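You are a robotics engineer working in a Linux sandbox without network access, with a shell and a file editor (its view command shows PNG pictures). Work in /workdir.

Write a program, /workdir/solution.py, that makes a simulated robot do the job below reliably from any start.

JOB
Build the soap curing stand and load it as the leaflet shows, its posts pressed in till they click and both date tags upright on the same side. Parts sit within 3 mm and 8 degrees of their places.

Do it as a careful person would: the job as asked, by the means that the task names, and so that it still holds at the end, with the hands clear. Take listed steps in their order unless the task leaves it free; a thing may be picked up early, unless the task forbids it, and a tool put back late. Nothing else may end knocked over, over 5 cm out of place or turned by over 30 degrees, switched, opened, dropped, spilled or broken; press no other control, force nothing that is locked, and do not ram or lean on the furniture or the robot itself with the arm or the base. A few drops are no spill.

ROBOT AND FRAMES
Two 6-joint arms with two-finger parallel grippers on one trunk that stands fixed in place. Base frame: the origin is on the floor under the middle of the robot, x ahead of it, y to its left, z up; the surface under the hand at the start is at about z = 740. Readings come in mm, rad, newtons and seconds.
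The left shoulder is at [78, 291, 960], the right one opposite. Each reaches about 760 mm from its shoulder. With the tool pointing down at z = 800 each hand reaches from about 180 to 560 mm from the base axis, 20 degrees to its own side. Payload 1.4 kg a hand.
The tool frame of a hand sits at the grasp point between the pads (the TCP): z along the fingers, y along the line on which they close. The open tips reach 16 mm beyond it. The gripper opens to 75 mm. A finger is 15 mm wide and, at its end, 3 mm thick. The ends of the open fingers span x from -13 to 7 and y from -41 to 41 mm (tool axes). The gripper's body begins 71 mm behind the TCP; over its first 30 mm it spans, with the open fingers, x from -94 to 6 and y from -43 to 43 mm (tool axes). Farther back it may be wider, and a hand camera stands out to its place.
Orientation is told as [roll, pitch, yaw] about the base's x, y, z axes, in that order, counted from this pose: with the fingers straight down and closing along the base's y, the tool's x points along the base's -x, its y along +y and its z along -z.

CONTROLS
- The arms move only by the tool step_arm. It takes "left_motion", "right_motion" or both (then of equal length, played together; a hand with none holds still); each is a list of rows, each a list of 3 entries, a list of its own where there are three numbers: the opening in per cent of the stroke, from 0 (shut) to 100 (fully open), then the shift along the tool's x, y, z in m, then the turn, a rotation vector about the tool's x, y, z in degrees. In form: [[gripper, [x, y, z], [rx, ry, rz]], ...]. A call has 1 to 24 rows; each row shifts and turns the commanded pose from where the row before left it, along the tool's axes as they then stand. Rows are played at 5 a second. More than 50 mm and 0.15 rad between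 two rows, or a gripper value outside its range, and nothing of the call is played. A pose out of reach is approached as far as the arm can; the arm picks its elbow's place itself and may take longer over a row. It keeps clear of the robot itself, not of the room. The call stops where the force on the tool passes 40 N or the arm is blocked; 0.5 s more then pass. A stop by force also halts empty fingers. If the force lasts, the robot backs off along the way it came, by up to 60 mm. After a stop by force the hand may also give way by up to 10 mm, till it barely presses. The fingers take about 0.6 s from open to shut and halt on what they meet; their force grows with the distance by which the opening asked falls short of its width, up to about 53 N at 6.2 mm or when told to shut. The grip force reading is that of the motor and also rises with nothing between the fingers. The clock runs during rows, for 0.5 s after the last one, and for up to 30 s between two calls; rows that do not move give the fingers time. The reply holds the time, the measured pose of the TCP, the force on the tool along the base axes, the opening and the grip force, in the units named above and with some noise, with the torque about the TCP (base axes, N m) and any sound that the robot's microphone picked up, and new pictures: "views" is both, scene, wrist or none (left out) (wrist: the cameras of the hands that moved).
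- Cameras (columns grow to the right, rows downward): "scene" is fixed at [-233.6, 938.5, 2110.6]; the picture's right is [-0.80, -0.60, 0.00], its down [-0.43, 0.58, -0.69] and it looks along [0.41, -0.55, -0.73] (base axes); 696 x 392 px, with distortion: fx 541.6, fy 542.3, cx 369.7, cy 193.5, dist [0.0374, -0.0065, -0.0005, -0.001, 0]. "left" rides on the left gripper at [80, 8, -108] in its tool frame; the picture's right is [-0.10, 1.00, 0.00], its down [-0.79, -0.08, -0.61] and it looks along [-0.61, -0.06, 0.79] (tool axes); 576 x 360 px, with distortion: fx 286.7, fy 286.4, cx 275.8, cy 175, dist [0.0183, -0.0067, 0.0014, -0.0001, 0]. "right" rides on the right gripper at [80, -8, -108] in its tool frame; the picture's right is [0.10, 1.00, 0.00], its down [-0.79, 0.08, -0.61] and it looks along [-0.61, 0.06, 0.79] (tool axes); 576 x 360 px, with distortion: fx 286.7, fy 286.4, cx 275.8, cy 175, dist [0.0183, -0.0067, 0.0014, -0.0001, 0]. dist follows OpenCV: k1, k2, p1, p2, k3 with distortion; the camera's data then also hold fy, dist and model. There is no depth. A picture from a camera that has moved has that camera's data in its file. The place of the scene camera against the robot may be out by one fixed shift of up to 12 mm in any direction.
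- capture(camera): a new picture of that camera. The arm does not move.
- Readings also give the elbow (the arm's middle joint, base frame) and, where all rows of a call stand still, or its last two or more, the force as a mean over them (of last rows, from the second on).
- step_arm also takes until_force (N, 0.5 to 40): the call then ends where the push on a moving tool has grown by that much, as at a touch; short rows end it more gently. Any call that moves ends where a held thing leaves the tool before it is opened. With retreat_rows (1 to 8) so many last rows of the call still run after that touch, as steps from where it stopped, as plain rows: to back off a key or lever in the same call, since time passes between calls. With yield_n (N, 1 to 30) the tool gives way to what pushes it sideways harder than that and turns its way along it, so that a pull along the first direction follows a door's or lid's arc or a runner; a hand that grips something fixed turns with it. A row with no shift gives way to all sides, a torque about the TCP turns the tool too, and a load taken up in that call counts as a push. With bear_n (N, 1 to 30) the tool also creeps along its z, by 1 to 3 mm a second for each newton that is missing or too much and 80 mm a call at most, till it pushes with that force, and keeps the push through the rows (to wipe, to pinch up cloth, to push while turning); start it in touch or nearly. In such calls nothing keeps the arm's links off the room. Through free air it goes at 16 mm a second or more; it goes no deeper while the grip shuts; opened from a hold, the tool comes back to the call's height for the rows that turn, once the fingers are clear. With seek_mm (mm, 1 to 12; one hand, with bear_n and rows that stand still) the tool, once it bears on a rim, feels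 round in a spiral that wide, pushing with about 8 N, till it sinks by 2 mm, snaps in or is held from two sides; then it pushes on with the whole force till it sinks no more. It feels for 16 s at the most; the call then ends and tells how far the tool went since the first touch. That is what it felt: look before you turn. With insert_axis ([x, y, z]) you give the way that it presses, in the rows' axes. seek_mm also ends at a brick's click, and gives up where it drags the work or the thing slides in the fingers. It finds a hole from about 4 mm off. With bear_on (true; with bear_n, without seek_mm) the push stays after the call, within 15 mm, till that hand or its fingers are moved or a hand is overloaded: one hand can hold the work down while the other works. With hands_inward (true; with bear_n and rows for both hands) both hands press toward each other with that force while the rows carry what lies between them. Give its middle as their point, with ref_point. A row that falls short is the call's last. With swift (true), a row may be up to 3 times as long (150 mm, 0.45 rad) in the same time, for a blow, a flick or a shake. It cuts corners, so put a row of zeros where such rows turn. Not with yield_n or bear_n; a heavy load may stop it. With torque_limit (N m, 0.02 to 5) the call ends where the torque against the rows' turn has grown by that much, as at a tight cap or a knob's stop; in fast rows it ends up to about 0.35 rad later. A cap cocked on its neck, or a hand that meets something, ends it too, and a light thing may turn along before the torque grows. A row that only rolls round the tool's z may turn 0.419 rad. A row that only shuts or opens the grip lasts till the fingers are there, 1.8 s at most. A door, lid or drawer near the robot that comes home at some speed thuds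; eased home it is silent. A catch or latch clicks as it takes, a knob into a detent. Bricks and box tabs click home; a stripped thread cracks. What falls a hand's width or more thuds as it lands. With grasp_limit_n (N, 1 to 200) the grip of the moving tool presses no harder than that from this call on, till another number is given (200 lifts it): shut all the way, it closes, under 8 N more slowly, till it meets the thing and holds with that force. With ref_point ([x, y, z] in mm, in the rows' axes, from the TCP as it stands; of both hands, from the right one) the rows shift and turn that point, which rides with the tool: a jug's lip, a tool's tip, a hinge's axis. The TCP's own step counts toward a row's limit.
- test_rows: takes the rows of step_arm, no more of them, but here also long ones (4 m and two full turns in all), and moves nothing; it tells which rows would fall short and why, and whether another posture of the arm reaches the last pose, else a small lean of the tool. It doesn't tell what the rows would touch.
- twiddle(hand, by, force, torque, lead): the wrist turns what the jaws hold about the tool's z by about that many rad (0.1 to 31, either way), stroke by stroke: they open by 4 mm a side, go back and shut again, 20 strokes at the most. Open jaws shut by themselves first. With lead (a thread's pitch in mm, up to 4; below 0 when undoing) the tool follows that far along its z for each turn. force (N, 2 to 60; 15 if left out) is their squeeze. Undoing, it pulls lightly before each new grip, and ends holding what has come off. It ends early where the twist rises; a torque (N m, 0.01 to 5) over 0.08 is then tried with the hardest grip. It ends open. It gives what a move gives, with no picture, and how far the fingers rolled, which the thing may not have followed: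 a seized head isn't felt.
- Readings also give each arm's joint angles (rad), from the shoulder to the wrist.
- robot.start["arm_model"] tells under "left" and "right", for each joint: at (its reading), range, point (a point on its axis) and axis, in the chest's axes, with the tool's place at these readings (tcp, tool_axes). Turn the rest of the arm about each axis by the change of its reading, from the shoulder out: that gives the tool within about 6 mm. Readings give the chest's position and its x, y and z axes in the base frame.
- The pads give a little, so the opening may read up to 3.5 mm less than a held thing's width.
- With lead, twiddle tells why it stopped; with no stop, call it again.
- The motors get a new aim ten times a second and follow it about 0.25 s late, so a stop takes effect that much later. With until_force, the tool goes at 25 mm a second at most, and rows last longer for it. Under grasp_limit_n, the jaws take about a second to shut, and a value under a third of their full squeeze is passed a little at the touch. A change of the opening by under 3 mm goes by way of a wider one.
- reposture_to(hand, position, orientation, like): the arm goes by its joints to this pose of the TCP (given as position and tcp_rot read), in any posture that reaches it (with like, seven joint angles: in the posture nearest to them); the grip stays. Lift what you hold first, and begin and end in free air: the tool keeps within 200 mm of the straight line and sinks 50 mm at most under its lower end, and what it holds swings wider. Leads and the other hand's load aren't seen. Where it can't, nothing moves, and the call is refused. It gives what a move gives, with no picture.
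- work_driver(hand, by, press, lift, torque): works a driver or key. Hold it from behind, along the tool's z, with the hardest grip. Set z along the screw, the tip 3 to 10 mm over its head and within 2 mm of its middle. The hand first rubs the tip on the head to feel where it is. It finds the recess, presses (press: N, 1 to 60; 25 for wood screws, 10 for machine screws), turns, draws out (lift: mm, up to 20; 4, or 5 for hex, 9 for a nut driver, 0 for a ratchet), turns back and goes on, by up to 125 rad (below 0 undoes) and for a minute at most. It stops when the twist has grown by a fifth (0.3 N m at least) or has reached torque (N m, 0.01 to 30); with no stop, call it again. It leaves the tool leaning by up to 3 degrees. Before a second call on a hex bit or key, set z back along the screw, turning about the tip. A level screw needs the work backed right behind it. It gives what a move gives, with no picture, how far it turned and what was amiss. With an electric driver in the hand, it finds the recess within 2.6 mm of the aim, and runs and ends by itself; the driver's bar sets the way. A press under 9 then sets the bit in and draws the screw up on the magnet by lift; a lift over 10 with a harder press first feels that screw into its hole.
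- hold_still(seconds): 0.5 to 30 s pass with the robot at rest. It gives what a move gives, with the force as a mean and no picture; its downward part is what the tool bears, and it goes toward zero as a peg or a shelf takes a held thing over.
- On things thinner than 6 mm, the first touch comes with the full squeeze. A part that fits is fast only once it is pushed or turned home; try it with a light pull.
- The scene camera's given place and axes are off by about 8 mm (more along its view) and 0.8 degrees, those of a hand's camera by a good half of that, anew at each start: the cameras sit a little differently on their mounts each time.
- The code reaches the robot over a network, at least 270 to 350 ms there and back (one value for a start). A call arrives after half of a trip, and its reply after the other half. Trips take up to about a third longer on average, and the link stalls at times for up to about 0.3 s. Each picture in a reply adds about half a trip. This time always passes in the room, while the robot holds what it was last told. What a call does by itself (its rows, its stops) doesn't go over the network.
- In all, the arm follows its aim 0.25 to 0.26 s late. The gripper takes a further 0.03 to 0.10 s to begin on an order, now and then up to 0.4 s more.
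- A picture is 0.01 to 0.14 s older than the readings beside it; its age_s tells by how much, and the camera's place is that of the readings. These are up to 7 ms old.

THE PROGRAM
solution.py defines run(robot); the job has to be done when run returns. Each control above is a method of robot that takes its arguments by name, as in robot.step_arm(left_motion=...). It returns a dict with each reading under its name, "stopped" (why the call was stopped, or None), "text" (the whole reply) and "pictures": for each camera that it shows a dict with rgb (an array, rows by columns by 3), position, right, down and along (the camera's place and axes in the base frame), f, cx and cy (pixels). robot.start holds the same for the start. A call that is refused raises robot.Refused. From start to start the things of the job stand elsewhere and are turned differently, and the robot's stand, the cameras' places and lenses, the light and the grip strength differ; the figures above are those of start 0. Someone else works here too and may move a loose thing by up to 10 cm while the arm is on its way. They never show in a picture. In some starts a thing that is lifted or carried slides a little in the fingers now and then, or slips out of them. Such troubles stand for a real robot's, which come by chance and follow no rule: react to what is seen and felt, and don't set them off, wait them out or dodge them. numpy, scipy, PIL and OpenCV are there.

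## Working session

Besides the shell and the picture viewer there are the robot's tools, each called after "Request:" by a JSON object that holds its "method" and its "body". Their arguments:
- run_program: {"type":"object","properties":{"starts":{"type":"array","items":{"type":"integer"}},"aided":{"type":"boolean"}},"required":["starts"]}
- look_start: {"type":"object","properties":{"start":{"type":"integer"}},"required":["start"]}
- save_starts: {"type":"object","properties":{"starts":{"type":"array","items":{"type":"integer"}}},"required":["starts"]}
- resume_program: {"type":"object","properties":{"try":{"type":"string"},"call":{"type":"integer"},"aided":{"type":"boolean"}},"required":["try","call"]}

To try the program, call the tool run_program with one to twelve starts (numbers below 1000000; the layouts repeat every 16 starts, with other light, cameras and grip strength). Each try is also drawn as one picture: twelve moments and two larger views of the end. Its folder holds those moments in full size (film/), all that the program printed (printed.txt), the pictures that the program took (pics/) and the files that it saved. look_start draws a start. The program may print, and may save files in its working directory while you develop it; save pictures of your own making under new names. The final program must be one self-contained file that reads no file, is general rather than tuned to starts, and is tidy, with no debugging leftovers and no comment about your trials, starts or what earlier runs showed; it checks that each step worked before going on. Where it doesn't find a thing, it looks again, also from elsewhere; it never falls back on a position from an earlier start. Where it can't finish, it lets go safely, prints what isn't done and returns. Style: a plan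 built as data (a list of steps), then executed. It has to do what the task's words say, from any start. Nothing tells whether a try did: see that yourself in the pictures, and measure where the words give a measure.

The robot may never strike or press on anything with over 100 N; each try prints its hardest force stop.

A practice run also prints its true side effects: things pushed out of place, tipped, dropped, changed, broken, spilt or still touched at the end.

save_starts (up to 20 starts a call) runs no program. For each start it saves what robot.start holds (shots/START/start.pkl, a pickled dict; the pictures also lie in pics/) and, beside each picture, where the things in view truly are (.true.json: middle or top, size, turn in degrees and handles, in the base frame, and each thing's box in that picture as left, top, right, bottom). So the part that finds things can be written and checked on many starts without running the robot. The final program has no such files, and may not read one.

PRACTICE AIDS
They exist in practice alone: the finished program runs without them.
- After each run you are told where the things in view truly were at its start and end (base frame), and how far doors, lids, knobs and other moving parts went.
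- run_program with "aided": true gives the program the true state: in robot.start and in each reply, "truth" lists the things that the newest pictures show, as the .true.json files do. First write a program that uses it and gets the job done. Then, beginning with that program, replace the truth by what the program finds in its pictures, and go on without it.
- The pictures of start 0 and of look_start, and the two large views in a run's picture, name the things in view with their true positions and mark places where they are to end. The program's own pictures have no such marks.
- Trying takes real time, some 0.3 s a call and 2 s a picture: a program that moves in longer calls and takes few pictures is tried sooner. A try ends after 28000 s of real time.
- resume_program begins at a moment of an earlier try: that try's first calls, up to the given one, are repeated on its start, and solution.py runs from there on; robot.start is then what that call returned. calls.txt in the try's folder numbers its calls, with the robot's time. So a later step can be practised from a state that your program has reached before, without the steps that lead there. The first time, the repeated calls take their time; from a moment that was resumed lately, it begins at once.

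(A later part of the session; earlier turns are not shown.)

```bash
cd /workdir; cat src/60_planner.py
```

```text
# -------------------------------------------------------------------------------- grasps

Grasp = namedtuple("Grasp", "pose width cost")
Move = namedtuple("Move", "cost thing arm grasp askew target seat")
BACK_OFF, RETREAT, LIFT = 58.0, 36.0, 26.0
REGRASP_COST, SWITCH_COST, ASKEW_COST = 3.5, 0.4, 0.09
# Fingers that close askew to a soap by so many degrees turn it square to themselves.
ASKEW = np.array([0, -10, 10, -20, 20, -30, 30, -40, 40])
# Degrees by which a tag leans in its slot, how far it then stays above its place, and the cost.
TAG_TILTS = ((0, 0, 0), (4.5, 0, 0.3), (9, 5, 1.0), (12, 6.5, 2.0))
# The fingers pass the opening that is asked by so much when they let go.
OVERSHOOT = 7.0
# How far below its origin the foot of a thing is.
FOOT = {"soap": 25, "tag": 20, "post": 53, "deck": 0}


def fan(closing, angles, width, cost, point, back):
    """Grasps that close along one axis of a thing and come at a point from several angles."""
    for angle in angles:
        approach = carry(turn(closing, angle), X if closing[2] else -Z)
        pose = shift(point - approach * back)
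        pose[:3, :3] = np.c_[np.cross(closing, approach), closing, approach]
        yield Grasp(pose, width, cost)


def soap_grasps(closing, cost):
    """Grasps over the middle of a soap, just inside its skin and, for a far reach, at a corner."""
    for pose, width, _ in fan(closing, np.arange(0, 180, 7.5), 2 * SOAP_HALF @ closing, cost, 0 * Z, 0):
        approach = pose[:3, 2]
        skin = max(15, np.min(SOAP_HALF / (abs(approach) + 1e-6)) - 5)
        corner = np.sign(approach.round(1)) * (SOAP_HALF - 9)
        for back, more in ((13 * approach, 0), (skin * approach, 0.3), (corner + 16 * approach, 1.5)):
            yield Grasp(shift(-back) @ pose, width, cost + more)


def post_grasps(height):
    """Grasps of a post at a height above its middle. Those that keep its foot in view cost less."""
    for grasp in fan(Y, np.arange(-52.5, 53, 7.5), 18, 0, height * Z, 2):
        x, _, z = carry(inverse(grasp.pose), -FOOT["post"] * Z)
        yield grasp._replace(cost=max(0, 18 - np.degrees(np.arctan2(80 - x, 108 + z))) / 8)


GRASPS = {"soap": [*soap_grasps(X, 0.7), *soap_grasps(Y, 0), *soap_grasps(Z, 0.2)],
          "tag": [grasp for y in (-12, -6, 0, 6, 12) for grasp in fan(X, range(-45, 46, 5), 3, 0, 12 * Z + y * Y, 8)],
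          "post": [*post_grasps(28), *post_grasps(12), *fan(Y, np.arange(-135, 136, 7.5), 18, 1.2, 20 * Z, 11)],
          "deck": [*fan(Y, np.arange(-52.5, 53, 7.5), 10, 0, 44 * Z, 5), *fan(X, np.arange(-30, 31, 7.5), 50, 0.4, 44 * Z, 5)]}
GRASPS["deck"] += [Grasp(turn(Z, 180) @ pose, *rest) for pose, *rest in GRASPS["deck"]]
SYMMETRIES = {"soap": [np.eye(4)] + [turn(axis, 180) for axis in (X, Y, Z)], "tag": [np.eye(4), turn(Z, 180)],
              "post": [turn(Z, yaw) for yaw in range(0, 360, 10)], "deck": [np.eye(4)]}
HAND_CORNERS = np.array([(7.5, 0, 16, 0), (-7, 0, 16, 0), (-94, 0, -71, 8), (87, 0, -117, 23)])


def opening_for(width, askew):
    """An opening that just lets the fingers pass a thing, which may stand askew to them."""
    return min(STROKE, width + 10 + 1.3 * abs(askew))


def release_for(width):
    """An opening that just frees a thing."""
    return min(STROKE, width + (5 if width < 6 else 8))


def entries(kind, goal):
    """The poses in which a thing may be let go in its seat, and what they cost.

    A tag may be left leaning in the top of its slot, from where it drops home.
    """
    if kind != "tag":
        return [(goal, 0)]
    return [(goal @ shift(-10 * Z) @ turn(Y, side * tilt) @ shift((10 + rise) * Z), cost)
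            for tilt, rise, cost in TAG_TILTS for side in {1, -1 if tilt else 1}]


def cheapest(moves):
    return min(filter(None, moves), key=lambda move: move.cost, default=None)


def backed(tools, distance):
    """Tool poses moved back and up from grasps."""
    tools = tools.copy()
    tools[..., :3, 3] += distance * unit(Z - tools[..., :3, 2])
    return tools


def swung(pose, yaw):
    """A pose turned about the vertical through its origin."""
    return moved(pose, np.r_[0, 0, 0, 0, 0, np.radians(yaw)])


def approach_poses(tools, back=BACK_OFF):
    """Tool poses of grasps, and on the ways to them and up from them."""
    return np.stack([tools, backed(tools, back / 2), backed(tools, back), shift(LIFT * Z) @ tools])


class Choices:
    """What it costs each arm to take or leave a thing with each grasp, at several resting poses.

    Reach is worked out for all of them at once, the room round the hand only by check.
    """

    def __init__(self, arms, table, kind, poses, grasps):
        self.arms, self.kind, self.poses = arms, kind, np.array(poses)
        self.grasps = grasps
        self.copies = np.array(SYMMETRIES[kind])[:, None] @ np.array([grasp.pose for grasp in self.grasps])
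        self.costs = np.full((len(poses), len(arms)) + self.copies.shape[:2], np.inf, np.float32)
        self.checked = set()
        upward = np.einsum("pi,sgij->psgj", self.poses[:, 2, :3], self.copies[:, :, :3, :3])
        row, copy, grasp = np.nonzero((upward[..., 2] < -0.48) & (abs(upward[..., 1]) < 0.5))
        tools = self.poses[row] @ self.copies[copy, grasp]
        corners = HAND_CORNERS[:, :3] @ np.swapaxes(tools[:, :3, :3], 1, 2) + tools[:, None, :3, 3]
        above = (corners[..., 2] - HAND_CORNERS[:, 3] - table.ground(corners)).min(1)
        lean = np.degrees(np.arctan2(-tools[:, 2, 0], -tools[:, 2, 2]))
        cost = np.array([each.cost for each in self.grasps])[grasp] + abs(lean - 18) / 90 + abs(tools[:, 2, 1]) + (abs(lean) > 56)
        for number, arm in enumerate(arms):
            room = arm.solve(tools)[1]
            self.costs[row, number, copy, grasp] = np.where((room > 0) & (above > 2),
                                                            cost + (1 - room / 30).clip(0) ** 2, np.inf)

    def check(self, row, obstacles, real=None, askew=0, leaving=False):
        """Strikes out the grasps at one pose for which there is no room. real is the thing as it stands."""
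        self.checked.add(row)
        itself = Obstacles([real or Thing(self.kind, "", self.poses[row])])
        widths = np.array([grasp.width for grasp in self.grasps])
        self.costs[row, ..., widths + bool(askew) * (10 + 0.7 * abs(askew)) > STROKE] = np.inf
        if askew:
            pads = (self.poses[row] @ self.copies @ (0, 0, 14, 1))[..., :3]
            self.costs[row, :, itself.gaps(pads) > -3] = np.inf
        for (arm, costs), width in itertools.product(zip(self.arms, self.costs[row]), set(widths)):
            some = np.isfinite(costs) & (widths == width)
            if some.any():
                joints, room = arm.solve(approach_poses(self.poses[row] @ self.copies[some],
                                                        RETREAT if leaving else BACK_OFF))
                balls = hand_balls(release_for(width) + OVERSHOOT if leaving else opening_for(width, askew))
                gap = obstacles.clearance(arm, joints.reshape(-1, 6), balls).reshape(room.shape).min(0)
                own = itself.clearance(arm, joints[:3].reshape(-1, 6), balls).reshape(3, -1).min(0)
                costs[some] += np.where((room.min(0) > -3) & (gap > 2) & (own > 1.5), (1.5 - gap / 6).clip(0), np.inf)

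    def shun(self, failures):
        """Makes grasps dearer that are like those which have failed, given as arms and tool poses."""
        for arm, tool in failures:
            rows = np.nonzero(norm(self.poses[:, :3, 3] - tool[:3, 3]) < 60)[0]
            likeness = np.einsum("pij,sgjk,ik->psg", self.poses[rows, :3, :3], self.copies[..., :3, :3], tool[:3, :3])
            if arm in self.arms:
                self.costs[rows, self.arms.index(arm)] += 0.8 * np.exp(12 * (likeness - 3))

    def best(self):
        """Rows of poses by columns of arm and grasp, whichever way round the thing is taken."""
        return self.costs.min(2).reshape(len(self.poses), -1)

    def choice(self, row, column):
        """The arm, the grasp, and the symmetry by which it fits the pose."""
        number, grasp = divmod(column, len(self.grasps))
        return self.arms[number], self.grasps[grasp], SYMMETRIES[self.kind][self.costs[row, number, :, grasp].argmin()]


class Planner:
    """Finds how to take one thing to a goal, if need be by setting it down on the way."""

    def __init__(self, arms, table, thing, others):
        self.table, self.thing = table, thing
        self.obstacles = Obstacles(others, table.fixtures + table.holders)
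        self.holder = next((arm for arm in arms if arm.load is thing), None)
        self.askew = ASKEW if thing.kind == "soap" and not self.holder else ASKEW[:1]
        if self.holder:
            self.arms, self.grasps = [self.holder], [Grasp(inverse(self.holder.hold), self.holder.span, 0)]
            self.source = self.choices([thing.pose])
            self.source.costs[:], self.source.costs[0, 0, 0, 0], self.source.checked = np.inf, 0, {0}
        else:
            self.arms, self.grasps = arms, GRASPS[thing.kind]
            self.source = self.choices([swung(thing.pose, askew) for askew in self.askew])
            self.source.check(0, self.obstacles)

    def choices(self, poses):
        choices = Choices(self.arms, self.table, self.thing.kind, poses, self.grasps)
        choices.shun(self.thing.failures)
        return choices

    def resting_poses(self, any_stance=False):
        """Poses in which the thing could be set down, on the freest spots of table and mat."""
        table, thing = self.table, self.thing
        if thing.kind == "deck":
            spots = [thing.position] + [table.origin + (x, y, 0) for x in (-150, -138) for y in (-25, 0, 25)]
            return [level(np.r_[spot[:2], MAT_Z], yaw) for spot in spots for yaw in (0, 180)]
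        grid = floor_plan(table.origin[:2] + (TABLE_X[0], -TABLE_Y), (540, 1200), 15, MAT_Z + 14).reshape(-1, 3)
        raised_things = Obstacles(self.obstacles.things, table.holders + table.fixtures[2:])
        free = np.minimum(raised_things.gaps(grid, far=110.0), table.inside(grid, TABLE_X, TABLE_Y) + 10)
        distance = np.min([norm((grid - arm.chain.shoulder)[:, :2]) for arm in self.arms], 0)
        free[(abs(table.inside(grid, MAT_X, MAT_Y)) < 42) | (distance > 620) | (free < 40) | (grid[:, 0] < 270)] = 0
        free[table.inside(grid, TABLE_X, TABLE_Y) < 70] = 0
        poses = []
        while free.max() > 0 and len(poses) < 1300:
            spot = grid[free.argmax()]
            free[norm(grid - spot) < 50] = 0
            for stance, height, yaws in STANCES[thing.kind][thing.kind != "soap" and not any_stance:]:
                poses += [level(np.r_[spot[:2], table.ground(spot) + height], yaw) @ stance
                          for yaw in range(0, 180 if thing.kind == "soap" else 360, 15)]
        return poses

    def check_stop(self, stops, row):
        """Strikes out a resting pose, or grasps at it, if other things are too near."""
        points = carry(stops.poses[row], surface_points(self.thing))
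        points[:, 2] = np.maximum(points[:, 2], MAT_Z + 8)
        if self.obstacles.gaps(points).min() < 9:
            stops.costs[row] = np.inf
        stops.check(row, self.obstacles)

    def move_aside(self, places=(), any_stance=False):
        """The cheapest move that sets the thing down well away from some places, or None."""
        poses = [pose for pose in self.resting_poses(any_stance)
                 if all(norm(pose[:3, 3] - place) > 190 for place in places)]
        if not poses:
            return None
        stops = self.choices(poses)
        extra = norm(stops.poses[:, :3, 3] - self.thing.position) / 400 + (abs(stops.poses[:, 2, 2]) < 0.5)
        while True:
            totals = stops.best() + self.source.best()[0] + extra[:, None]
            row, column = np.unravel_index(totals.argmin(), totals.shape)
            if not np.isfinite(totals.min()):
                return None
            if row in stops.checked:
                return self.joined(0, stops, row, column, totals.min())
            self.check_stop(stops, row)

    def drag_nearer(self):
        """A move that draws a soap towards a shoulder with the shut fingertips on its top, or None."""
        thing, moves = self.thing, []
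        if thing.kind != "soap" or abs(thing.pose[2, :3]).max() < 0.98:
            return None
        spots = carry(thing.pose, CORNERS * (SOAP_HALF - 8)) + 8 * Z
        spots = spots[spots[:, 2].argsort()[4:]]
        for arm, turned, length in itertools.product(self.arms, range(-60, 61, 15), (35, 60)):
            facing = heading(thing.position - arm.chain.shoulder)
            way = carry(turn(Z, facing + turned), -length * X)
            swept = carry(thing.pose, surface_points(thing)) + np.linspace(way / 3, way + 25 * unit(way), 4)[:, None]
            swept[..., 2] = np.maximum(swept[..., 2], thing.position[2] + 3)
            if self.obstacles.gaps(swept).min() < 4 or self.table.inside(swept, TABLE_X, TABLE_Y).min() < 10:
                continue
            tools = np.array([hand_pose(spot, facing + yaw, lean) @ shift(-FINGERTIP - Z) for spot in spots
                              for yaw in range(-45, 46, 15) for lean in (15, 30, 42, 51, 60)])
            poses = np.concatenate([approach_poses(tools)[:3], [shift(way * part) @ tools for part in (0.5, 1)]])
            joints, room = arm.solve(poses)
            gaps = self.obstacles.clearance(arm, joints.reshape(-1, 6), hand_balls(0)).reshape(room.shape).min(0)
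            worth = np.minimum(gaps - 2, room.min(0)) + 2 * tools[:, 2, 2] ** 2
            if worth.max() > 0:
                grasp = Grasp(inverse(thing.pose) @ tools[worth.argmax()], 0, 0)
                cost = -worth.max() - length * np.cos(np.radians(turned)) / 4
                moves.append(Move(cost, thing, arm, grasp, 0, shift(way) @ thing.pose, None))
        return cheapest(moves)

    def joined(self, first, stops, row, column, cost):
        arm, grasp, taken = self.source.choice(first, column)
        target = stops.poses[row] @ stops.choice(row, column)[2] @ inverse(taken)
        return Move(cost, self.thing, arm, grasp._replace(pose=taken @ grasp.pose), self.askew[first], target, None)

    def is_taken(self, goal):
        """Whether a loose thing lies where this one is to go."""
        loose = [other for other in self.obstacles.things if not other.seat and other.kind != "base"]
        return bool(loose) and Obstacles(loose).gaps(carry(goal, surface_points(self.thing))).min() < 1

    def move_to(self, seat, goal, active, direct):
        """The first move of the cheapest way to a seat whose pose is the goal, or None."""
        if self.is_taken(goal):
            return None
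        moves = [(self.move_into(seat, pose, active, direct), cost) for pose, cost in entries(seat.kind, goal)]
        return cheapest(move._replace(cost=move.cost + cost) for move, cost in moves if move)

    def move_into(self, seat, goal, active, direct):
        """The same for one pose in the seat. Stops on the way are checked only once they are chosen."""
        stops = self.choices([goal] + ([] if direct else self.resting_poses()))
        stops.check(0, self.obstacles, leaving=True)
        tall = (stops.poses[:, 2, 3] > MAT_Z + 27) * (self.thing.kind == "soap") * 0.7
        switch = np.repeat([SWITCH_COST * (arm is not active) for arm in self.arms], len(stops.grasps))
        costs = stops.best()
        while True:
            rest = np.r_[0, np.full(len(costs) - 1, np.inf)]
            for _ in range(0 if direct else 3):
                by_grasp = (costs + rest[:, None]).min(0)
                rest[1:] = (REGRASP_COST + tall + (costs + by_grasp).min(1))[1:]
            by_grasp = (costs + rest[:, None]).min(0)
            totals = self.source.best() + by_grasp + switch + ASKEW_COST * abs(self.askew)[:, None]
            first, column = np.unravel_index(totals.argmin(), totals.shape)
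            if not np.isfinite(totals.min()):
                return None
            if first not in self.source.checked:
                self.source.check(first, self.obstacles, self.thing, self.askew[first])
                continue
            rows = [(costs[:, column] + rest).argmin()]
            while rows[-1] and len(rows) < 5:
                rows.append((costs[:, (costs[rows[-1]] + by_grasp).argmin()] + rest).argmin())
            if stops.checked.issuperset(rows):
                move = self.joined(first, stops, rows[0], column, totals.min())
                return move._replace(seat=None if rows[0] else seat)
            for row in set(rows) - stops.checked:
                self.check_stop(stops, row)
                costs[row] = stops.costs[row].min(1).ravel()
```

```bash
cd /workdir; cat src/70_scene.py
```

```text
# ----------------------------------------------------------------- knowing where things are

Seat = namedtuple("Seat", "kind colour tray offset")
STOCK = {("soap", "honey"): 3, ("soap", "rose"): 3, ("soap", "clay"): 3, ("soap", "charcoal"): 3,
         ("tag", "blue"): 1, ("tag", "orange"): 1, ("post", "wood"): 4}
# Hand poses for the survey: x and y from the base (y to the arm's own side), z, yaw, lean and roll.
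SURVEY = ((-200, 120, 990, -10, 0, 0), (-120, 230, 930, -75, 10, 0), (-190, 40, 920, -15, 35, 10),
          (-110, -60, 950, 65, 0, 0), (-150, 150, 925, -20, -15, -12), (-230, 100, 940, -40, 25, -15),
          (-200, 400, 1000, 0, 0, 0), (-60, 250, 1000, 45, 0, 0), (-60, 430, 980, -45, 5, 0),
          (-170, 200, 1000, 70, 0, 0))
IN_VIEW = np.array([-23.0, 0.0, 174.0])


def best_fit(pictures, thing, starts, prior, reaches, others):
    """The best of the fits from several starting poses; the first one wins a near tie."""
    fits = [fit_edges(pictures, thing, start, prior, reaches, others) for start in starts]
    return max(fits, key=lambda fit: fit.support * share(fit) * (1.15 if fit is fits[0] else 1))


class Scene:
    """Both arms and all that is known about the table."""

    def __init__(self, robot, seats):
        self.arms = [Arm(robot, "right", -1), Arm(robot, "left", 1)]
        self.seats, self.active = seats, self.arms[1]
        self.table, self.trays, self.things, self.lost = None, {}, [], []
        self.pressed, self.margin = set(), 22

    def others(self, thing):
        return [other for other in self.things if other is not thing]

    def holder(self, thing):
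        return next((arm for arm in self.arms if arm.load is thing), None)

    def obstacles(self, but=None):
        if self.table is None:
            return Obstacles([], [(shift((500, 0, TABLE_Z)), (800, 1200, 6)), PLATFORM])
        return Obstacles(self.others(but), self.table.fixtures + self.table.holders)

    def seat_pose(self, seat):
        return self.trays[seat.tray].pose @ shift(seat.offset)

    def travel(self, arm, joints):
        """Takes a hand to joint readings over a free way, once the other hand is parked."""
        if arm is not self.active:
            self.park(self.active)
            self.active = arm
        way = np.vstack([arm.joints, route(arm, joints, self.obstacles(arm.load), self.margin)])
        if arm.play(way[1:]):
            self.margin += 12
            reached = norm(way - arm.joints).argmin()
            arm.play(way[max(0, reached - 3):reached + 1][::-1])
            raise Trouble("the arm was stopped on its way")

    def go(self, arm, pose):
        joints, room = arm.solve(pose)
        if room < -9:
            raise Trouble("a place is out of reach")
        self.travel(arm, joints)

    def park(self, arm):
        self.travel(arm, arm.chain.solve(hand_pose((250, arm.side * 440, 1020), arm.side * 25, 12))[0])

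    def first_sight(self):
        """Looks from above till base and deck are seen."""
        for side, x, y in ((0, 300, -150), (0, 260, -50), (0, 350, -240), (1, 300, 0), (0, 380, -120), (1, 260, 80)):
            arm = self.arms[side]
            arm.opening = 0
            self.go(arm, hand_pose((x, y, 1010)))
            picture = arm.look()
            trays = spot_trays(picture)
            if trays:
                return picture, trays
        raise Trouble("base and deck were not found")

    def survey(self):
        """Looks over the table with both hands, calibrates the arms and finds all parts."""
        self.active.opening = 0
        picture, trays = self.first_sight()
        pictures = [picture]
        sightings = [sighting(picture, tray, fit) for tray, fit in zip(trays, sight_trays(picture, trays))]
        calibrate(self.arms, trays, sightings)
        for arm in self.arms:
            for x, y, z, yaw, lean, roll in SURVEY:
                wish, home = np.r_[trays[0].position[:2] + (x, arm.side * y), z], (330, arm.side * 200, 940)
                poses = [hand_pose(at, arm.side * yaw, lean, arm.side * roll) for at in np.linspace(wish, home, 11)]
                for pose in [pose for pose in poses if arm.solve(pose)[1] > 3][:1]:
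                    self.go(arm, pose)
                    pictures.append(arm.look())
                    sightings += [sighting(pictures[-1], tray, fit)
                                  for tray, fit in zip(trays, sight_trays(pictures[-1], trays))
                                  if share(fit) > 0.6 and fit.support > 90]
                    calibrate(self.arms, trays, sightings)
            arm.fingertip = find_fingertip([picture for picture in pictures if picture.arm is arm])
            calibrate(self.arms, trays, sightings)
        for picture in pictures:
            picture.update()
        for tray in trays:
            face_slot(tray, pictures)
        self.table, self.things = Table(pictures, trays[0]), list(trays)
        self.trays = {tray.kind: tray for tray in trays}
        search = Search(pictures, self.table, self.table.origin, 700)
        posts, bar = search.find_posts(self.things)
        self.things += posts
        self.table.holders += [bar] if posts else []
        self.lost = [Thing(kind, colour, shift(self.table.origin)) for (kind, colour), count in STOCK.items()
                     for _ in range(count - len(posts) * (kind == "post"))]
        self.pick_out(search, fallen=False)
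        for thing in self.things[2:]:
            thing.pose = refit(pictures, thing, spread((5, 5, 3), (5, 5, 8)), (4, 3, 2, 2), self.things).pose
            if thing.kind == "tag":
                stand = level(np.r_[thing.position[:2], MAT_Z + 8], heading(thing.pose[:3, 0]))
                self.table.holders.append((stand, np.array([13.0, 19.0, 8.0])))

    def pick_out(self, search, fallen=True):
        """Takes those of the lost things into stock that a search shows."""
        for tray in [thing for thing in self.lost if thing.kind in TRAY_TOP]:
            others = [thing for thing in self.things if not thing.seat]
            for fit, found in search.find(tray.kind, tray.colour, 1, others, fallen):
                turns = [found.pose @ turn(Z, yaw) for yaw in (0, 180)]
                self.restore(tray, min(turns, key=lambda pose: apart(pose, tray.pose)[1]))
        for kind, colour in STOCK:
            wanted = [thing for thing in self.lost if (thing.kind, thing.colour) == (kind, colour)]
            if wanted:
                for (fit, found), thing in zip(search.find(kind, colour, len(wanted), self.things, fallen), wanted):
                    self.restore(thing, found.pose)

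    def restore(self, thing, pose):
        """Notes where a lost thing has been found."""
        self.lost.remove(thing)
        self.things.append(thing)
        self.note_pose(thing, pose)

    def note_pose(self, thing, pose):
        """Notes where a resting thing is, and whether that is in one of its seats."""
        if thing.kind == "base":
            pose = level(np.r_[pose[:2, 3], MAT_Z], heading(pose[:3, 0]))
        self.carry_along(thing, pose @ inverse(thing.pose))
        thing.seat = next((seat for seat in self.seats if self.sits(thing, seat)), None)
        if thing.seat:
            self.snap(thing, thing.seat)

    def snap(self, thing, seat):
        """Notes that a thing which is about in a seat has just the seat's pose."""
        goals = [self.seat_pose(seat) @ turned for turned in SYMMETRIES[thing.kind]]
        self.carry_along(thing, min(goals, key=lambda goal: apart(goal, thing.pose)[1]) @ inverse(thing.pose))

    def carry_along(self, thing, step):
        """Notes that a thing has moved, with all that sits in it."""
        thing.pose = step @ thing.pose
        for other in self.things:
            if other.seat and other.seat.tray == thing.kind:
                self.carry_along(other, step)

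    def sits(self, thing, seat, goal=None):
        """Whether a thing sits in a seat. A post only counts once it has been pressed in."""
        if seat[:2] != (thing.kind, thing.colour) or thing.kind == "post" and seat not in self.pressed:
            return False
        goal = self.seat_pose(seat) if goal is None else goal
        angle = min(apart(goal @ turned, thing.pose)[1] for turned in SYMMETRIES[thing.kind])
        return norm(thing.position - goal[:3, 3]) < 5.5 and angle < (1.7 if thing.kind == "deck" else 9)

    def mislay(self, thing):
        """Notes that a thing isn't where it was thought to be."""
        thing.seat = None
        self.things.remove(thing)
        self.lost.append(thing)

    def look_at(self, place, count, rise=0):
        """Pictures of a place, from viewpoints as far apart as can be reached."""
        pictures, obstacles, balls, views = [], self.obstacles(), hand_balls(STROKE), []
        for arm in self.arms:
            facing = heading(place - arm.chain.shoulder)
            tools = np.array([hand_pose(place, facing + yaw, lean) @ shift(-IN_VIEW * stretch - rise * Z)
                              for yaw in range(-90, 91, 15) for lean in (-10, 5, 20, 35) for stretch in (1, 1.4)])
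            joints, room = arm.solve(tools)
            good = (room > 8) & (tools[:, 2, 3] > 885) & (obstacles.clearance(arm, joints, balls, 30.0) > 25)
            views += [(arm, tool, unit((tool @ arm.eye)[:3, 3] - place)) for tool in tools[good]]

        def worth(view):
            arm, tool, direction = view
            novelty = min([norm(direction - unit(picture.pose[:3, 3] - place)) for picture in pictures] + [0.6])
            return novelty - 0.25 * (arm is not self.active) - norm(tool[:3, 3] - place) / 900 + 0.3 * direction[2]

        for _ in range(count if views else 0):
            arm, tool, _ = max(views, key=worth)
            arm.opening = 0
            self.go(arm, tool)
            pictures.append(arm.look())
        return pictures

    def take_stock(self, pictures):
        """Refits the things that the pictures show well and returns them. Notes those that have gone.

        What sits under the deck or in a lost tray is left as it is known.
        """
        seen, deck = [], self.trays["deck"]
        for thing in self.things + self.lost:
            tray = thing.seat and self.trays[thing.seat.tray]
            if self.holder(thing) or tray in self.lost or tray and deck.seat and deck not in (thing, tray):
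                continue
            near = [picture for picture in pictures if norm(picture.pose[:3, 3] - thing.position) < 430]
            fit = refit(near, thing, spread(3, 2), (5, 4, 3, 2), self.things)
            if fit.samples < 50 or thing.kind == "base" and share(fit) < 0.45:
                continue
            seen.append(thing)
            if thing in self.lost:
                if share(fit) > 0.62:
                    self.restore(thing, fit.pose)
            elif share(fit) < 0.32:
                self.mislay(thing)
            elif thing.kind != "base":
                self.note_pose(thing, fit.pose)
        return seen

    def inspect(self, things):
        """Looks at things till each has been seen well."""
        for _ in range(3):
            if things:
                seen = self.take_stock(self.look_at(np.mean([thing.position for thing in things], 0), 2))
                things = [thing for thing in things if thing not in seen]

    def find_lost(self):
        """Looks for lost things where they were last, then all over the table."""
        places = [self.table.origin + (x, y, 20) for y in (-440, -220, 0, 220, 440) for x in (-130, 90)]
        tried = []
        while self.lost and places:
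            fresh = [thing for thing in self.lost if thing not in tried]
            places.sort(key=lambda place: -norm(place - self.lost[0].position))
            place = np.r_[fresh[0].position[:2], self.floor_under(fresh[0]) + 20] if fresh else places.pop()
            tried += fresh[:1]
            pictures = self.look_at(place, 3, 20 if fresh else 40)
            self.take_stock(pictures)
            self.pick_out(Search(pictures, self.table, place, 200, self.trays["deck"].position[2] + 110))
        if self.lost:
            raise Trouble("not found: " + ", ".join(thing.name for thing in self.lost))

    def floor_under(self, thing):
        """The height of what a thing would fall on."""
        deck = self.trays["deck"]
        return deck.position[2] if deck.covers(thing.position, 0) else MAT_Z

    def confirm(self, picture, thing):
        """Finds a resting thing in a close picture. Raises Trouble if it isn't about where it was."""
        steps = [(0, 0)] + [(x, y) for x in (-12, 0, 12) for y in (-12, 0, 12) if x or y]
        starts = [shift((x, y, 0)) @ thing.pose for x, y in steps]
        near = [other for other in self.others(thing) if norm(other.position - thing.position) < 260]
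        fit = best_fit([picture], thing, starts, spread((8, 8, 2), (1.5, 1.5, 6)), (10, 7, 5, 3, 2, 2), near)
        if share(fit) < 0.36:
            self.mislay(thing)
            raise Trouble(f"the {thing.name} is not where it was")
        thing.pose = fit.pose
        return fit

    def sight_tray(self, picture, tray, start):
        """The tray's pose as this picture has it, or None if it shows too little of it."""
        others, prior, reaches = self.others(tray), spread((3, 3, 2.5), 0.6), (8, 6, 4, 3, 2, 2)
        fit = fit_edges([picture], tray, start, prior, reaches, others)
        if share(fit) < 0.5 and fit.samples > 60:
            starts = [shift((x, y, 0)) @ start for x in (0, -10, 10) for y in (0, -10, 10)]
            fit = best_fit([picture], tray, starts, spread((6, 6, 2.5), (0.6, 0.6, 3)), (12, 10) + reaches, others)
            if share(fit) < 0.4:
                self.mislay(tray)
                raise Trouble(f"the {tray.name} is not where it was")
        if share(fit) < 0.4 or fit.samples < 25:
            return None
        seen = level(np.r_[fit.pose[:2, 3], tray.position[2]], heading(fit.pose[:3, 0]))
        distance, angle = apart(tray.pose, seen)
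        if fit.support > 60 and (distance > 4.5 or angle > 1.3):
            self.carry_along(self.trays[tray.seat.tray] if tray.seat else tray, seen @ inverse(tray.pose))
        return fit.pose
```

```bash
cd /workdir; cat src/80_job.py src/90_plan.py
```

```text
# ------------------------------------------------------------------------- moving things

SQUEEZE = {"soap": 25, "tag": 25, "post": 50, "deck": 50}
# How exactly a thing has to meet its seat, and how deep the seats are.
PLAY = {"soap": 0.8, "tag": 0.6, "post": 0.6, "deck": 1.2}
SEAT_DEPTH = 12.0
DRAG_PRESS, PATIENCE = 7.0, 14


class Handling:
    """One move: takes a thing and leaves it in its seat, or on the table."""

    def __init__(self, scene, move):
        self.scene, self.move, self.arm, self.thing = scene, move, move.arm, move.thing
        self.target, self.anchor, self.depth = move.target, move.arm.hold, SEAT_DEPTH
        if move.seat:
            self.tray = scene.trays[move.seat.tray]
            self.in_tray = inverse(self.tray.pose) @ move.target
            self.depth -= self.in_tray[2, 3] - move.seat.offset[2]

    def carry_out(self):
        """The deck hides the base once it is held, so the base is sighted before."""
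        if self.move.grasp.width == 0:
            self.drag()
            return
        if self.thing.kind == "deck" and self.move.seat and not self.arm.load:
            self.scene.go(self.arm, shift(LIFT * Z) @ self.target @ self.move.grasp.pose)
            self.aim(self.arm.look())
        if self.arm.load or self.take():
            self.scene.go(self.arm, self.tool_at(LIFT))
            if self.move.seat:
                self.insert()
            else:
                self.lower()
            self.leave()

    def grasp_pose(self):
        return swung(self.thing.pose, self.move.askew) @ self.move.grasp.pose

    def widest_opening(self):
        """The fingers open wider than they must where there is room."""
        least, obstacles = opening_for(self.move.grasp.width, self.move.askew), self.scene.obstacles(self.thing)
        joints = self.arm.solve(approach_poses(self.grasp_pose())[:3])[0]
        gaps = [obstacles.clearance(self.arm, joints, hand_balls(min(STROKE, least + more))).min() for more in (0, 6, 12)]
        return min(STROKE, least + 6 * sum(gap > min(7, gaps[0] - 0.1) for gap in gaps[1:]))

    def approach(self, pose):
        """Moves gently to a pose. The joints' friction may stop the move, but not twice at one spot."""
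        arm = self.arm
        for _ in range(4):
            before = arm.pose
            stopped = arm.slide(pose, pace=5, until_force=18)
            if apart(arm.pose, pose)[0] < 4:
                return
            if not stopped:
                arm.slide(arm.pose, onward=True)
            if apart(before, arm.pose)[0] < 3:
                break
        arm.slide(backed(arm.pose, RETREAT), pace=8)
        raise Trouble(f"the fingers met something at the {self.thing.name}")

    def take(self):
        """Grips the thing and lifts it. Returns False if it stands otherwise than the move was planned for."""
        arm, thing, grasp, planned = self.arm, self.thing, self.move.grasp, self.thing.pose
        arm.opening = self.widest_opening()
        self.scene.go(arm, backed(self.grasp_pose(), BACK_OFF))
        self.scene.confirm(arm.look(), thing)
        distance, angle = apart(planned, thing.pose)
        if distance > 9 or angle > 8:
            return False
        if arm.opening - grasp.width < 9:
            self.approach(backed(self.grasp_pose(), 34))
            self.scene.confirm(arm.look(), thing)
            arm.settle(backed(self.grasp_pose(), 30), 16 * Z, 0.7)
        self.approach(self.grasp_pose())
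        astray = difference(self.grasp_pose(), arm.pose) * (1, 0, 1, 0, 1, 0)
        arm.grip(0, SQUEEZE[thing.kind])
        if not max(0.8, grasp.width - 4.5) < arm.width < grasp.width + 3:
            arm.grip(opening_for(grasp.width, self.move.askew))
            arm.slide(backed(arm.pose, BACK_OFF), pace=10)
            self.scene.mislay(thing)
            raise Trouble(f"the {thing.name} was not gripped well")
        self.anchor = inverse(grasp.pose @ twist(astray))
        arm.load, arm.hold, arm.span, thing.seat = thing, self.anchor, arm.width, None
        arm.slide(shift(LIFT * Z) @ arm.pose, pace=7)
        return True

    def sight_load(self, picture):
        """Finds how the thing sits in the fingers, in which it may have slid down or swung."""
        arm, thing, tool = self.arm, self.thing, picture.tool
        prior, reaches = spread((2, 0.5, 2), (1, 2, 1), tool[:3, :3]), (8, 6, 4, 3, 2, 2)
        near = [other for other in self.scene.others(thing) if other.kind in TRAY_TOP or other.seat]
        for drops, swings, sides in (((0, 6, 12, 18, -6), (0, 9, -9, 18, -18), (0,)),
                                     ((0, 9, 18, 27), range(-48, 49, 12), (-8, 0, 8))):
            starts = [shift(-drop * Z) @ tool @ shift(side * X) @ turn(Y, swing) @ self.anchor
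                      for drop, swing, side in itertools.product(drops, swings, sides)]
            fit = best_fit([picture], thing, starts, prior, reaches, near)
            if share(fit) > 0.5:
                break
        if share(fit) > 0.36:
            if max(apart(tool @ self.anchor, fit.pose)) > 3:
                fit = fit_edges([picture], thing, fit.pose, prior, reaches[2:], near)
                self.anchor = inverse(tool) @ fit.pose
            arm.hold = inverse(tool) @ fit.pose
        thing.pose = tool @ arm.hold
        return fit

    def aim(self, picture):
        """Finds the seat as this picture has it, if it shows enough of the tray."""
        seen = self.scene.sight_tray(picture, self.tray, self.target @ inverse(self.in_tray))
        if seen is not None:
            self.target = seen @ self.in_tray
        return seen is not None

    def sight(self):
        picture = self.arm.look()
        self.sight_load(picture)
        if self.move.seat and self.thing.kind != "deck":
            self.aim(picture)

    def tool_at(self, height, offset=(0, 0)):
        """The tool's pose when the thing is so high above its target."""
        return shift(np.r_[offset, height]) @ self.target @ inverse(self.arm.hold)

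    def height(self):
        return (self.arm.pose @ self.arm.hold)[2, 3] - self.target[2, 3]

    def sink(self, height):
        """Moves straight down or up to a height. Returns how far the thing stays above it."""
        arm = self.arm
        aimed = (arm.aim @ arm.hold)[2, 3] - self.target[2, 3]
        arm.slide(shift((height - aimed) * Z) @ arm.aim, pace=3.5, onward=True)
        return self.height() - height

    def line_up(self):
        """Brings the thing upright above its target, however it has come to sit in the fingers."""
        for _ in range(3):
            self.sight()
            distance, angle = apart(self.tool_at(self.height()), self.arm.pose)
            if distance < 6 and angle < 4:
                return
            joints, room = self.arm.solve(np.array([self.tool_at(height) for height in (0, LIFT)]))
            gap = self.scene.obstacles(self.thing).clearance(self.arm, joints, hand_balls(self.arm.width)).min()
            if room.min() < -6 or gap < -3:
                raise Trouble(f"the {self.thing.name} has moved too far in the fingers")
            if self.height() < self.depth + 4:
                self.sink(LIFT)
            self.arm.slide(self.tool_at(LIFT - 4), pace=6)

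    def insert(self):
        """Lowers the thing into its seat. Where it meets the rim, it looks again and tries beside."""
        arm, thing = self.arm, self.thing
        self.line_up()
        for attempt in range(18):
            offset = spokes(8)[attempt * 3 % 8, :2] * max(0, attempt - 1) ** 0.5 * PLAY[thing.kind]
            foot = carry(arm.hold, -FOOT[thing.kind] * self.target[2, :3])
            arm.settle(self.tool_at(self.depth + 3.5, offset), foot, PLAY[thing.kind])
            if self.push_home():
                self.scene.pressed.add(self.move.seat)
                return
            self.sink(self.depth + 4)
            if max(apart(self.tool_at(self.height()), arm.pose)) > 6:
                self.line_up()
        self.sink(LIFT)
        raise Trouble(f"the {thing.name} does not go into its place")

    def push_home(self):
        """Lowers the thing by steps. Where it stays behind, a look tells the rim from the seat.

        A post has to click, or to stand the hardest push at its full depth.
        """
        arm, post = self.arm, self.thing.kind == "post"
        arm.heard = ""
        for height in self.depth - np.array((5, 10, 15, 21, 27) if post else (5, 10, 15, 19)):
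            self.sink(height)
            if post and "snap" in arm.heard:
                return True
            if self.height() > max(height, 0) + 2.8:
                self.sight()
                if self.height() > 0.7 * self.depth:
                    return False
            if height < 0 and self.height() < 0.3 * self.depth and not post:
                break
        if not post:
            self.sight()
        return self.height() < 1 + self.depth / 4 and apart(self.target, arm.pose @ arm.hold)[1] < 6

    def lower(self):
        """Lowers the thing till the table bears it."""
        self.line_up()
        for height in (3, -3, -7, -11):
            if self.sink(height) > 2.5 and height < 0:
                break

    def leave(self):
        """Lets go, backs off and checks that the thing stands as it should."""
        arm, thing, seat = self.arm, self.thing, self.move.seat
        if (arm.pose - arm.aim)[2, 3] > 4.5:
            self.sink(self.height() - 2)
        thing.pose, thing.seat, arm.load = arm.pose @ arm.hold, seat, None
        if seat:
            self.scene.snap(thing, seat)
            self.target = self.target @ inverse(self.in_tray) @ inverse(self.tray.pose) @ thing.pose
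            self.in_tray = inverse(self.tray.pose) @ thing.pose
        arm.grip(release_for(self.move.grasp.width))
        arm.slide(backed(arm.pose, RETREAT), pace=8)
        picture = arm.look()
        if not seat:
            self.scene.confirm(picture, thing)
            return
        if thing.kind != "deck":
            self.aim(picture)
        fit = fit_edges([picture], thing, self.target, spread(2, 2), (6, 4, 3, 2, 2), self.scene.others(thing))
        if share(fit) < 0.45 or not self.scene.sits(Thing(thing.kind, thing.colour, fit.pose), seat, self.target):
            self.scene.inspect([thing])
        if not thing.seat:
            raise Trouble(f"the {thing.name} does not sit in its place")

    def drag(self):
        """Presses the fingertips on the thing and draws it along. A standing soap falls over by that."""
        arm, thing = self.arm, self.thing
        way = shift(self.target[:3, 3] - thing.position)
        arm.opening = 0
        self.scene.go(arm, backed(self.grasp_pose(), BACK_OFF))
        self.scene.confirm(arm.look(), thing)
        self.approach(shift(8 * Z) @ self.grasp_pose())
        arm.slide(shift(-DRAG_PRESS * Z) @ self.grasp_pose(), pace=4)
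        arm.slide(way @ arm.aim, pace=4, onward=True)
        arm.slide(shift(LIFT * Z) @ arm.pose, pace=8)
        thing.pose, thing.failures = way @ thing.pose, []
        self.scene.mislay(thing)


class Job:
    """Works through the steps of a plan."""

    def __init__(self, robot, plan):
        self.scene = Scene(robot, [seat for step in plan for seat in step.seats])
        self.troubles = (Trouble, robot.Refused)

    def open_seats(self, *steps):
        """The empty seats of the first of these steps that has any."""
        for step in steps:
            seats = [seat for seat in step.seats if all(thing.seat != seat for thing in self.scene.things)]
            if seats:
                return seats
        return []

    def planner(self, thing, without=()):
        scene = self.scene
        return Planner(scene.arms, scene.table, thing, [other for other in scene.others(thing) if other not in without])

    def next_move(self, seats):
        """Shares the loose things out among the seats and chooses the move to make first."""
        scene, pairs, direct = self.scene, [], {}
        for arm in scene.arms:
            if arm.load:
                return self.onward_move(arm, seats)
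        for kind, colour in sorted({seat[:2] for seat in seats}):
            own = [seat for seat in seats if seat[:2] == (kind, colour)]
            loose = [thing for thing in scene.things if (thing.kind, thing.colour, thing.seat) == (kind, colour, None)]
            for thing in loose:
                planner = self.planner(thing)
                for seat in own:
                    move = planner.move_to(seat, scene.seat_pose(seat), scene.active, True)
                    far = 8 + norm(thing.position - scene.seat_pose(seat)[:3, 3]) / 300
                    direct[thing, seat] = (move.cost if move else far), move
            pairs += min((list(zip(things, own)) for things in itertools.permutations(loose, len(own))),
                         key=lambda share_out: sum(direct[pair][0] for pair in share_out))
        # Far posts go in first, since near ones would be in the way.
        pairs.sort(key=lambda pair: direct[pair][0] - (pair[1].kind == "post") * scene.seat_pose(pair[1])[0, 3] / 25)
        for thing, seat in pairs:
            cost, move = direct[thing, seat]
            if cost > REGRASP_COST:
                move = self.planner(thing).move_to(seat, scene.seat_pose(seat), scene.active, False)
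            if len(thing.failures) > 3:
                move = self.planner(thing).drag_nearer() or move
            if move:
                return move
        for thing, seat in pairs:
            move = self.clearing_move(thing, seat) or self.planner(thing).drag_nearer()
            if move:
                return move
        scene.inspect([pairs[0][0]])
        raise Trouble(f"the {pairs[0][0].name} can't be taken")

    def onward_move(self, arm, seats):
        """A move for a thing that is still held: to a seat, or else to the table for a new grip."""
        scene, thing = self.scene, arm.load
        thing.pose = arm.pose @ arm.hold
        planner = self.planner(thing)
        move = cheapest(planner.move_to(seat, scene.seat_pose(seat), arm, True)
                        for seat in seats if seat[:2] == (thing.kind, thing.colour))
        if move is None or thing.kind in ("soap", "deck") and len(thing.failures) % 2 == 0:
            move = planner.move_aside() or move or planner.move_aside(any_stance=True)
        if move is None:
            raise Trouble(f"there is no place for the {thing.name}")
        return move

    def clearing_move(self, thing, seat):
        """A move that takes away a loose soap which leaves the thing or the hand no room."""
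        scene = self.scene
        loose = [other for other in scene.others(thing) if other.kind == "soap" and not other.seat]
        move = self.planner(thing, loose).move_to(seat, scene.seat_pose(seat), scene.active, False)
        if move:
            tools = approach_poses(np.array([swung(thing.pose, move.askew), move.target]) @ move.grasp.pose)
            joints = move.arm.solve(tools.reshape(-1, 4, 4))[0]
            balls = hand_balls(opening_for(move.grasp.width, move.askew))
            for other in loose:
                gap = min(Obstacles([other]).clearance(move.arm, joints, balls).min(),
                          Obstacles([other]).gaps(carry(move.target, surface_points(thing))).min())
                aside = self.planner(other).move_aside([thing.position, move.target[:3, 3]]) if gap < 3 else None
                if aside:
                    return aside
        return None

    def make(self, move):
        """Makes a move, and notes how the hand stood if it fails."""
        try:
            Handling(self.scene, move).carry_out()
        except Dropped:
            raise
        except self.troubles:
            move.thing.failures.append((move.arm, move.arm.pose))
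            raise

    def attempt(self, action, *arguments):
        """The result of an action, or False if something went wrong in it."""
        try:
            return action(*arguments)
        except self.troubles as trouble:
            print(f"Trying again: {trouble}")
            if isinstance(trouble, Dropped):
                self.scene.mislay(trouble.thing)
            return False

    def advance(self, steps):
        """Makes the next move for these steps. With none left, returns whether all is seen to be well."""
        scene = self.scene
        scene.find_lost()
        if self.open_seats(*steps):
            self.make(self.next_move(self.open_seats(*steps)))
            return False
        scene.inspect([thing for thing in scene.things if thing.seat in steps[-1].seats])
        return not self.open_seats(*steps)

    def work_off(self, steps):
        """Fills the seats of the last step, and any of the steps before that have come empty."""
        most, tries = 0, 0
        while not self.attempt(self.advance, steps):
            seated = sum(bool(thing.seat) for thing in self.scene.things)
            most, tries = max(most, seated), 0 if seated > most else tries + 1
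            if tries > PATIENCE:
                raise Trouble("too many tries have failed")

    def withdraw(self):
        """Sets down what a hand may still hold, and takes the hands out of the way."""
        for arm in self.scene.arms:
            if arm.load:
                self.make(self.onward_move(arm, []))
        self.scene.park(self.scene.active)
        return True


# ------------------------------------------------------------------------------ the plan

Step = namedtuple("Step", "title seats")


def pockets(tray, *colours):
    """A tray's six pockets from left to right, as seen from the side with the slot."""
    height = TRAY_TOP[tray] - POCKET_DEPTH + SOAP_HALF[2]
    return [Seat("soap", colour, tray, (0, y, height)) for colour, y in zip(colours, POCKETS_Y)]


def slot(tray, colour):
    return [Seat("tag", colour, tray, (SLOT_X, 0, TRAY_TOP[tray] - SLOT_DEPTH + TAG_HALF[2]))]


PLAN = [
    Step("stand the lower soaps in the base",
         pockets("base", "charcoal", "clay", "charcoal", "clay", "charcoal", "clay")),
    Step("put the blue tag into the base", slot("base", "blue")),
    Step("press the four posts in till they click",
         [Seat("post", "wood", "base", (x, y, PLATE_TOP["base"] + POST_BODY / 2)) for x, y in HOLES.values()]),
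    Step("set the deck on the posts, its slot above that of the base",
         [Seat("deck", "wood", "base", (0, 0, PLATE_TOP["base"] + POST_BODY))]),
    Step("stand the upper soaps in the deck",
         pockets("deck", "rose", "honey", "rose", "honey", "rose", "honey")),
    Step("put the orange tag into the deck", slot("deck", "orange")),
]


def run(robot):
    job = Job(robot, PLAN)
    try:
        job.scene.survey()
        for count in range(len(PLAN)):
            job.work_off(PLAN[:count + 1])
    except job.troubles as trouble:
        print(f"Stopped: {trouble}")
        print("Not done:", "; ".join(step.title for step in PLAN if job.open_seats(step)))
    for _ in range(4):
        if job.attempt(job.withdraw):
            return
```

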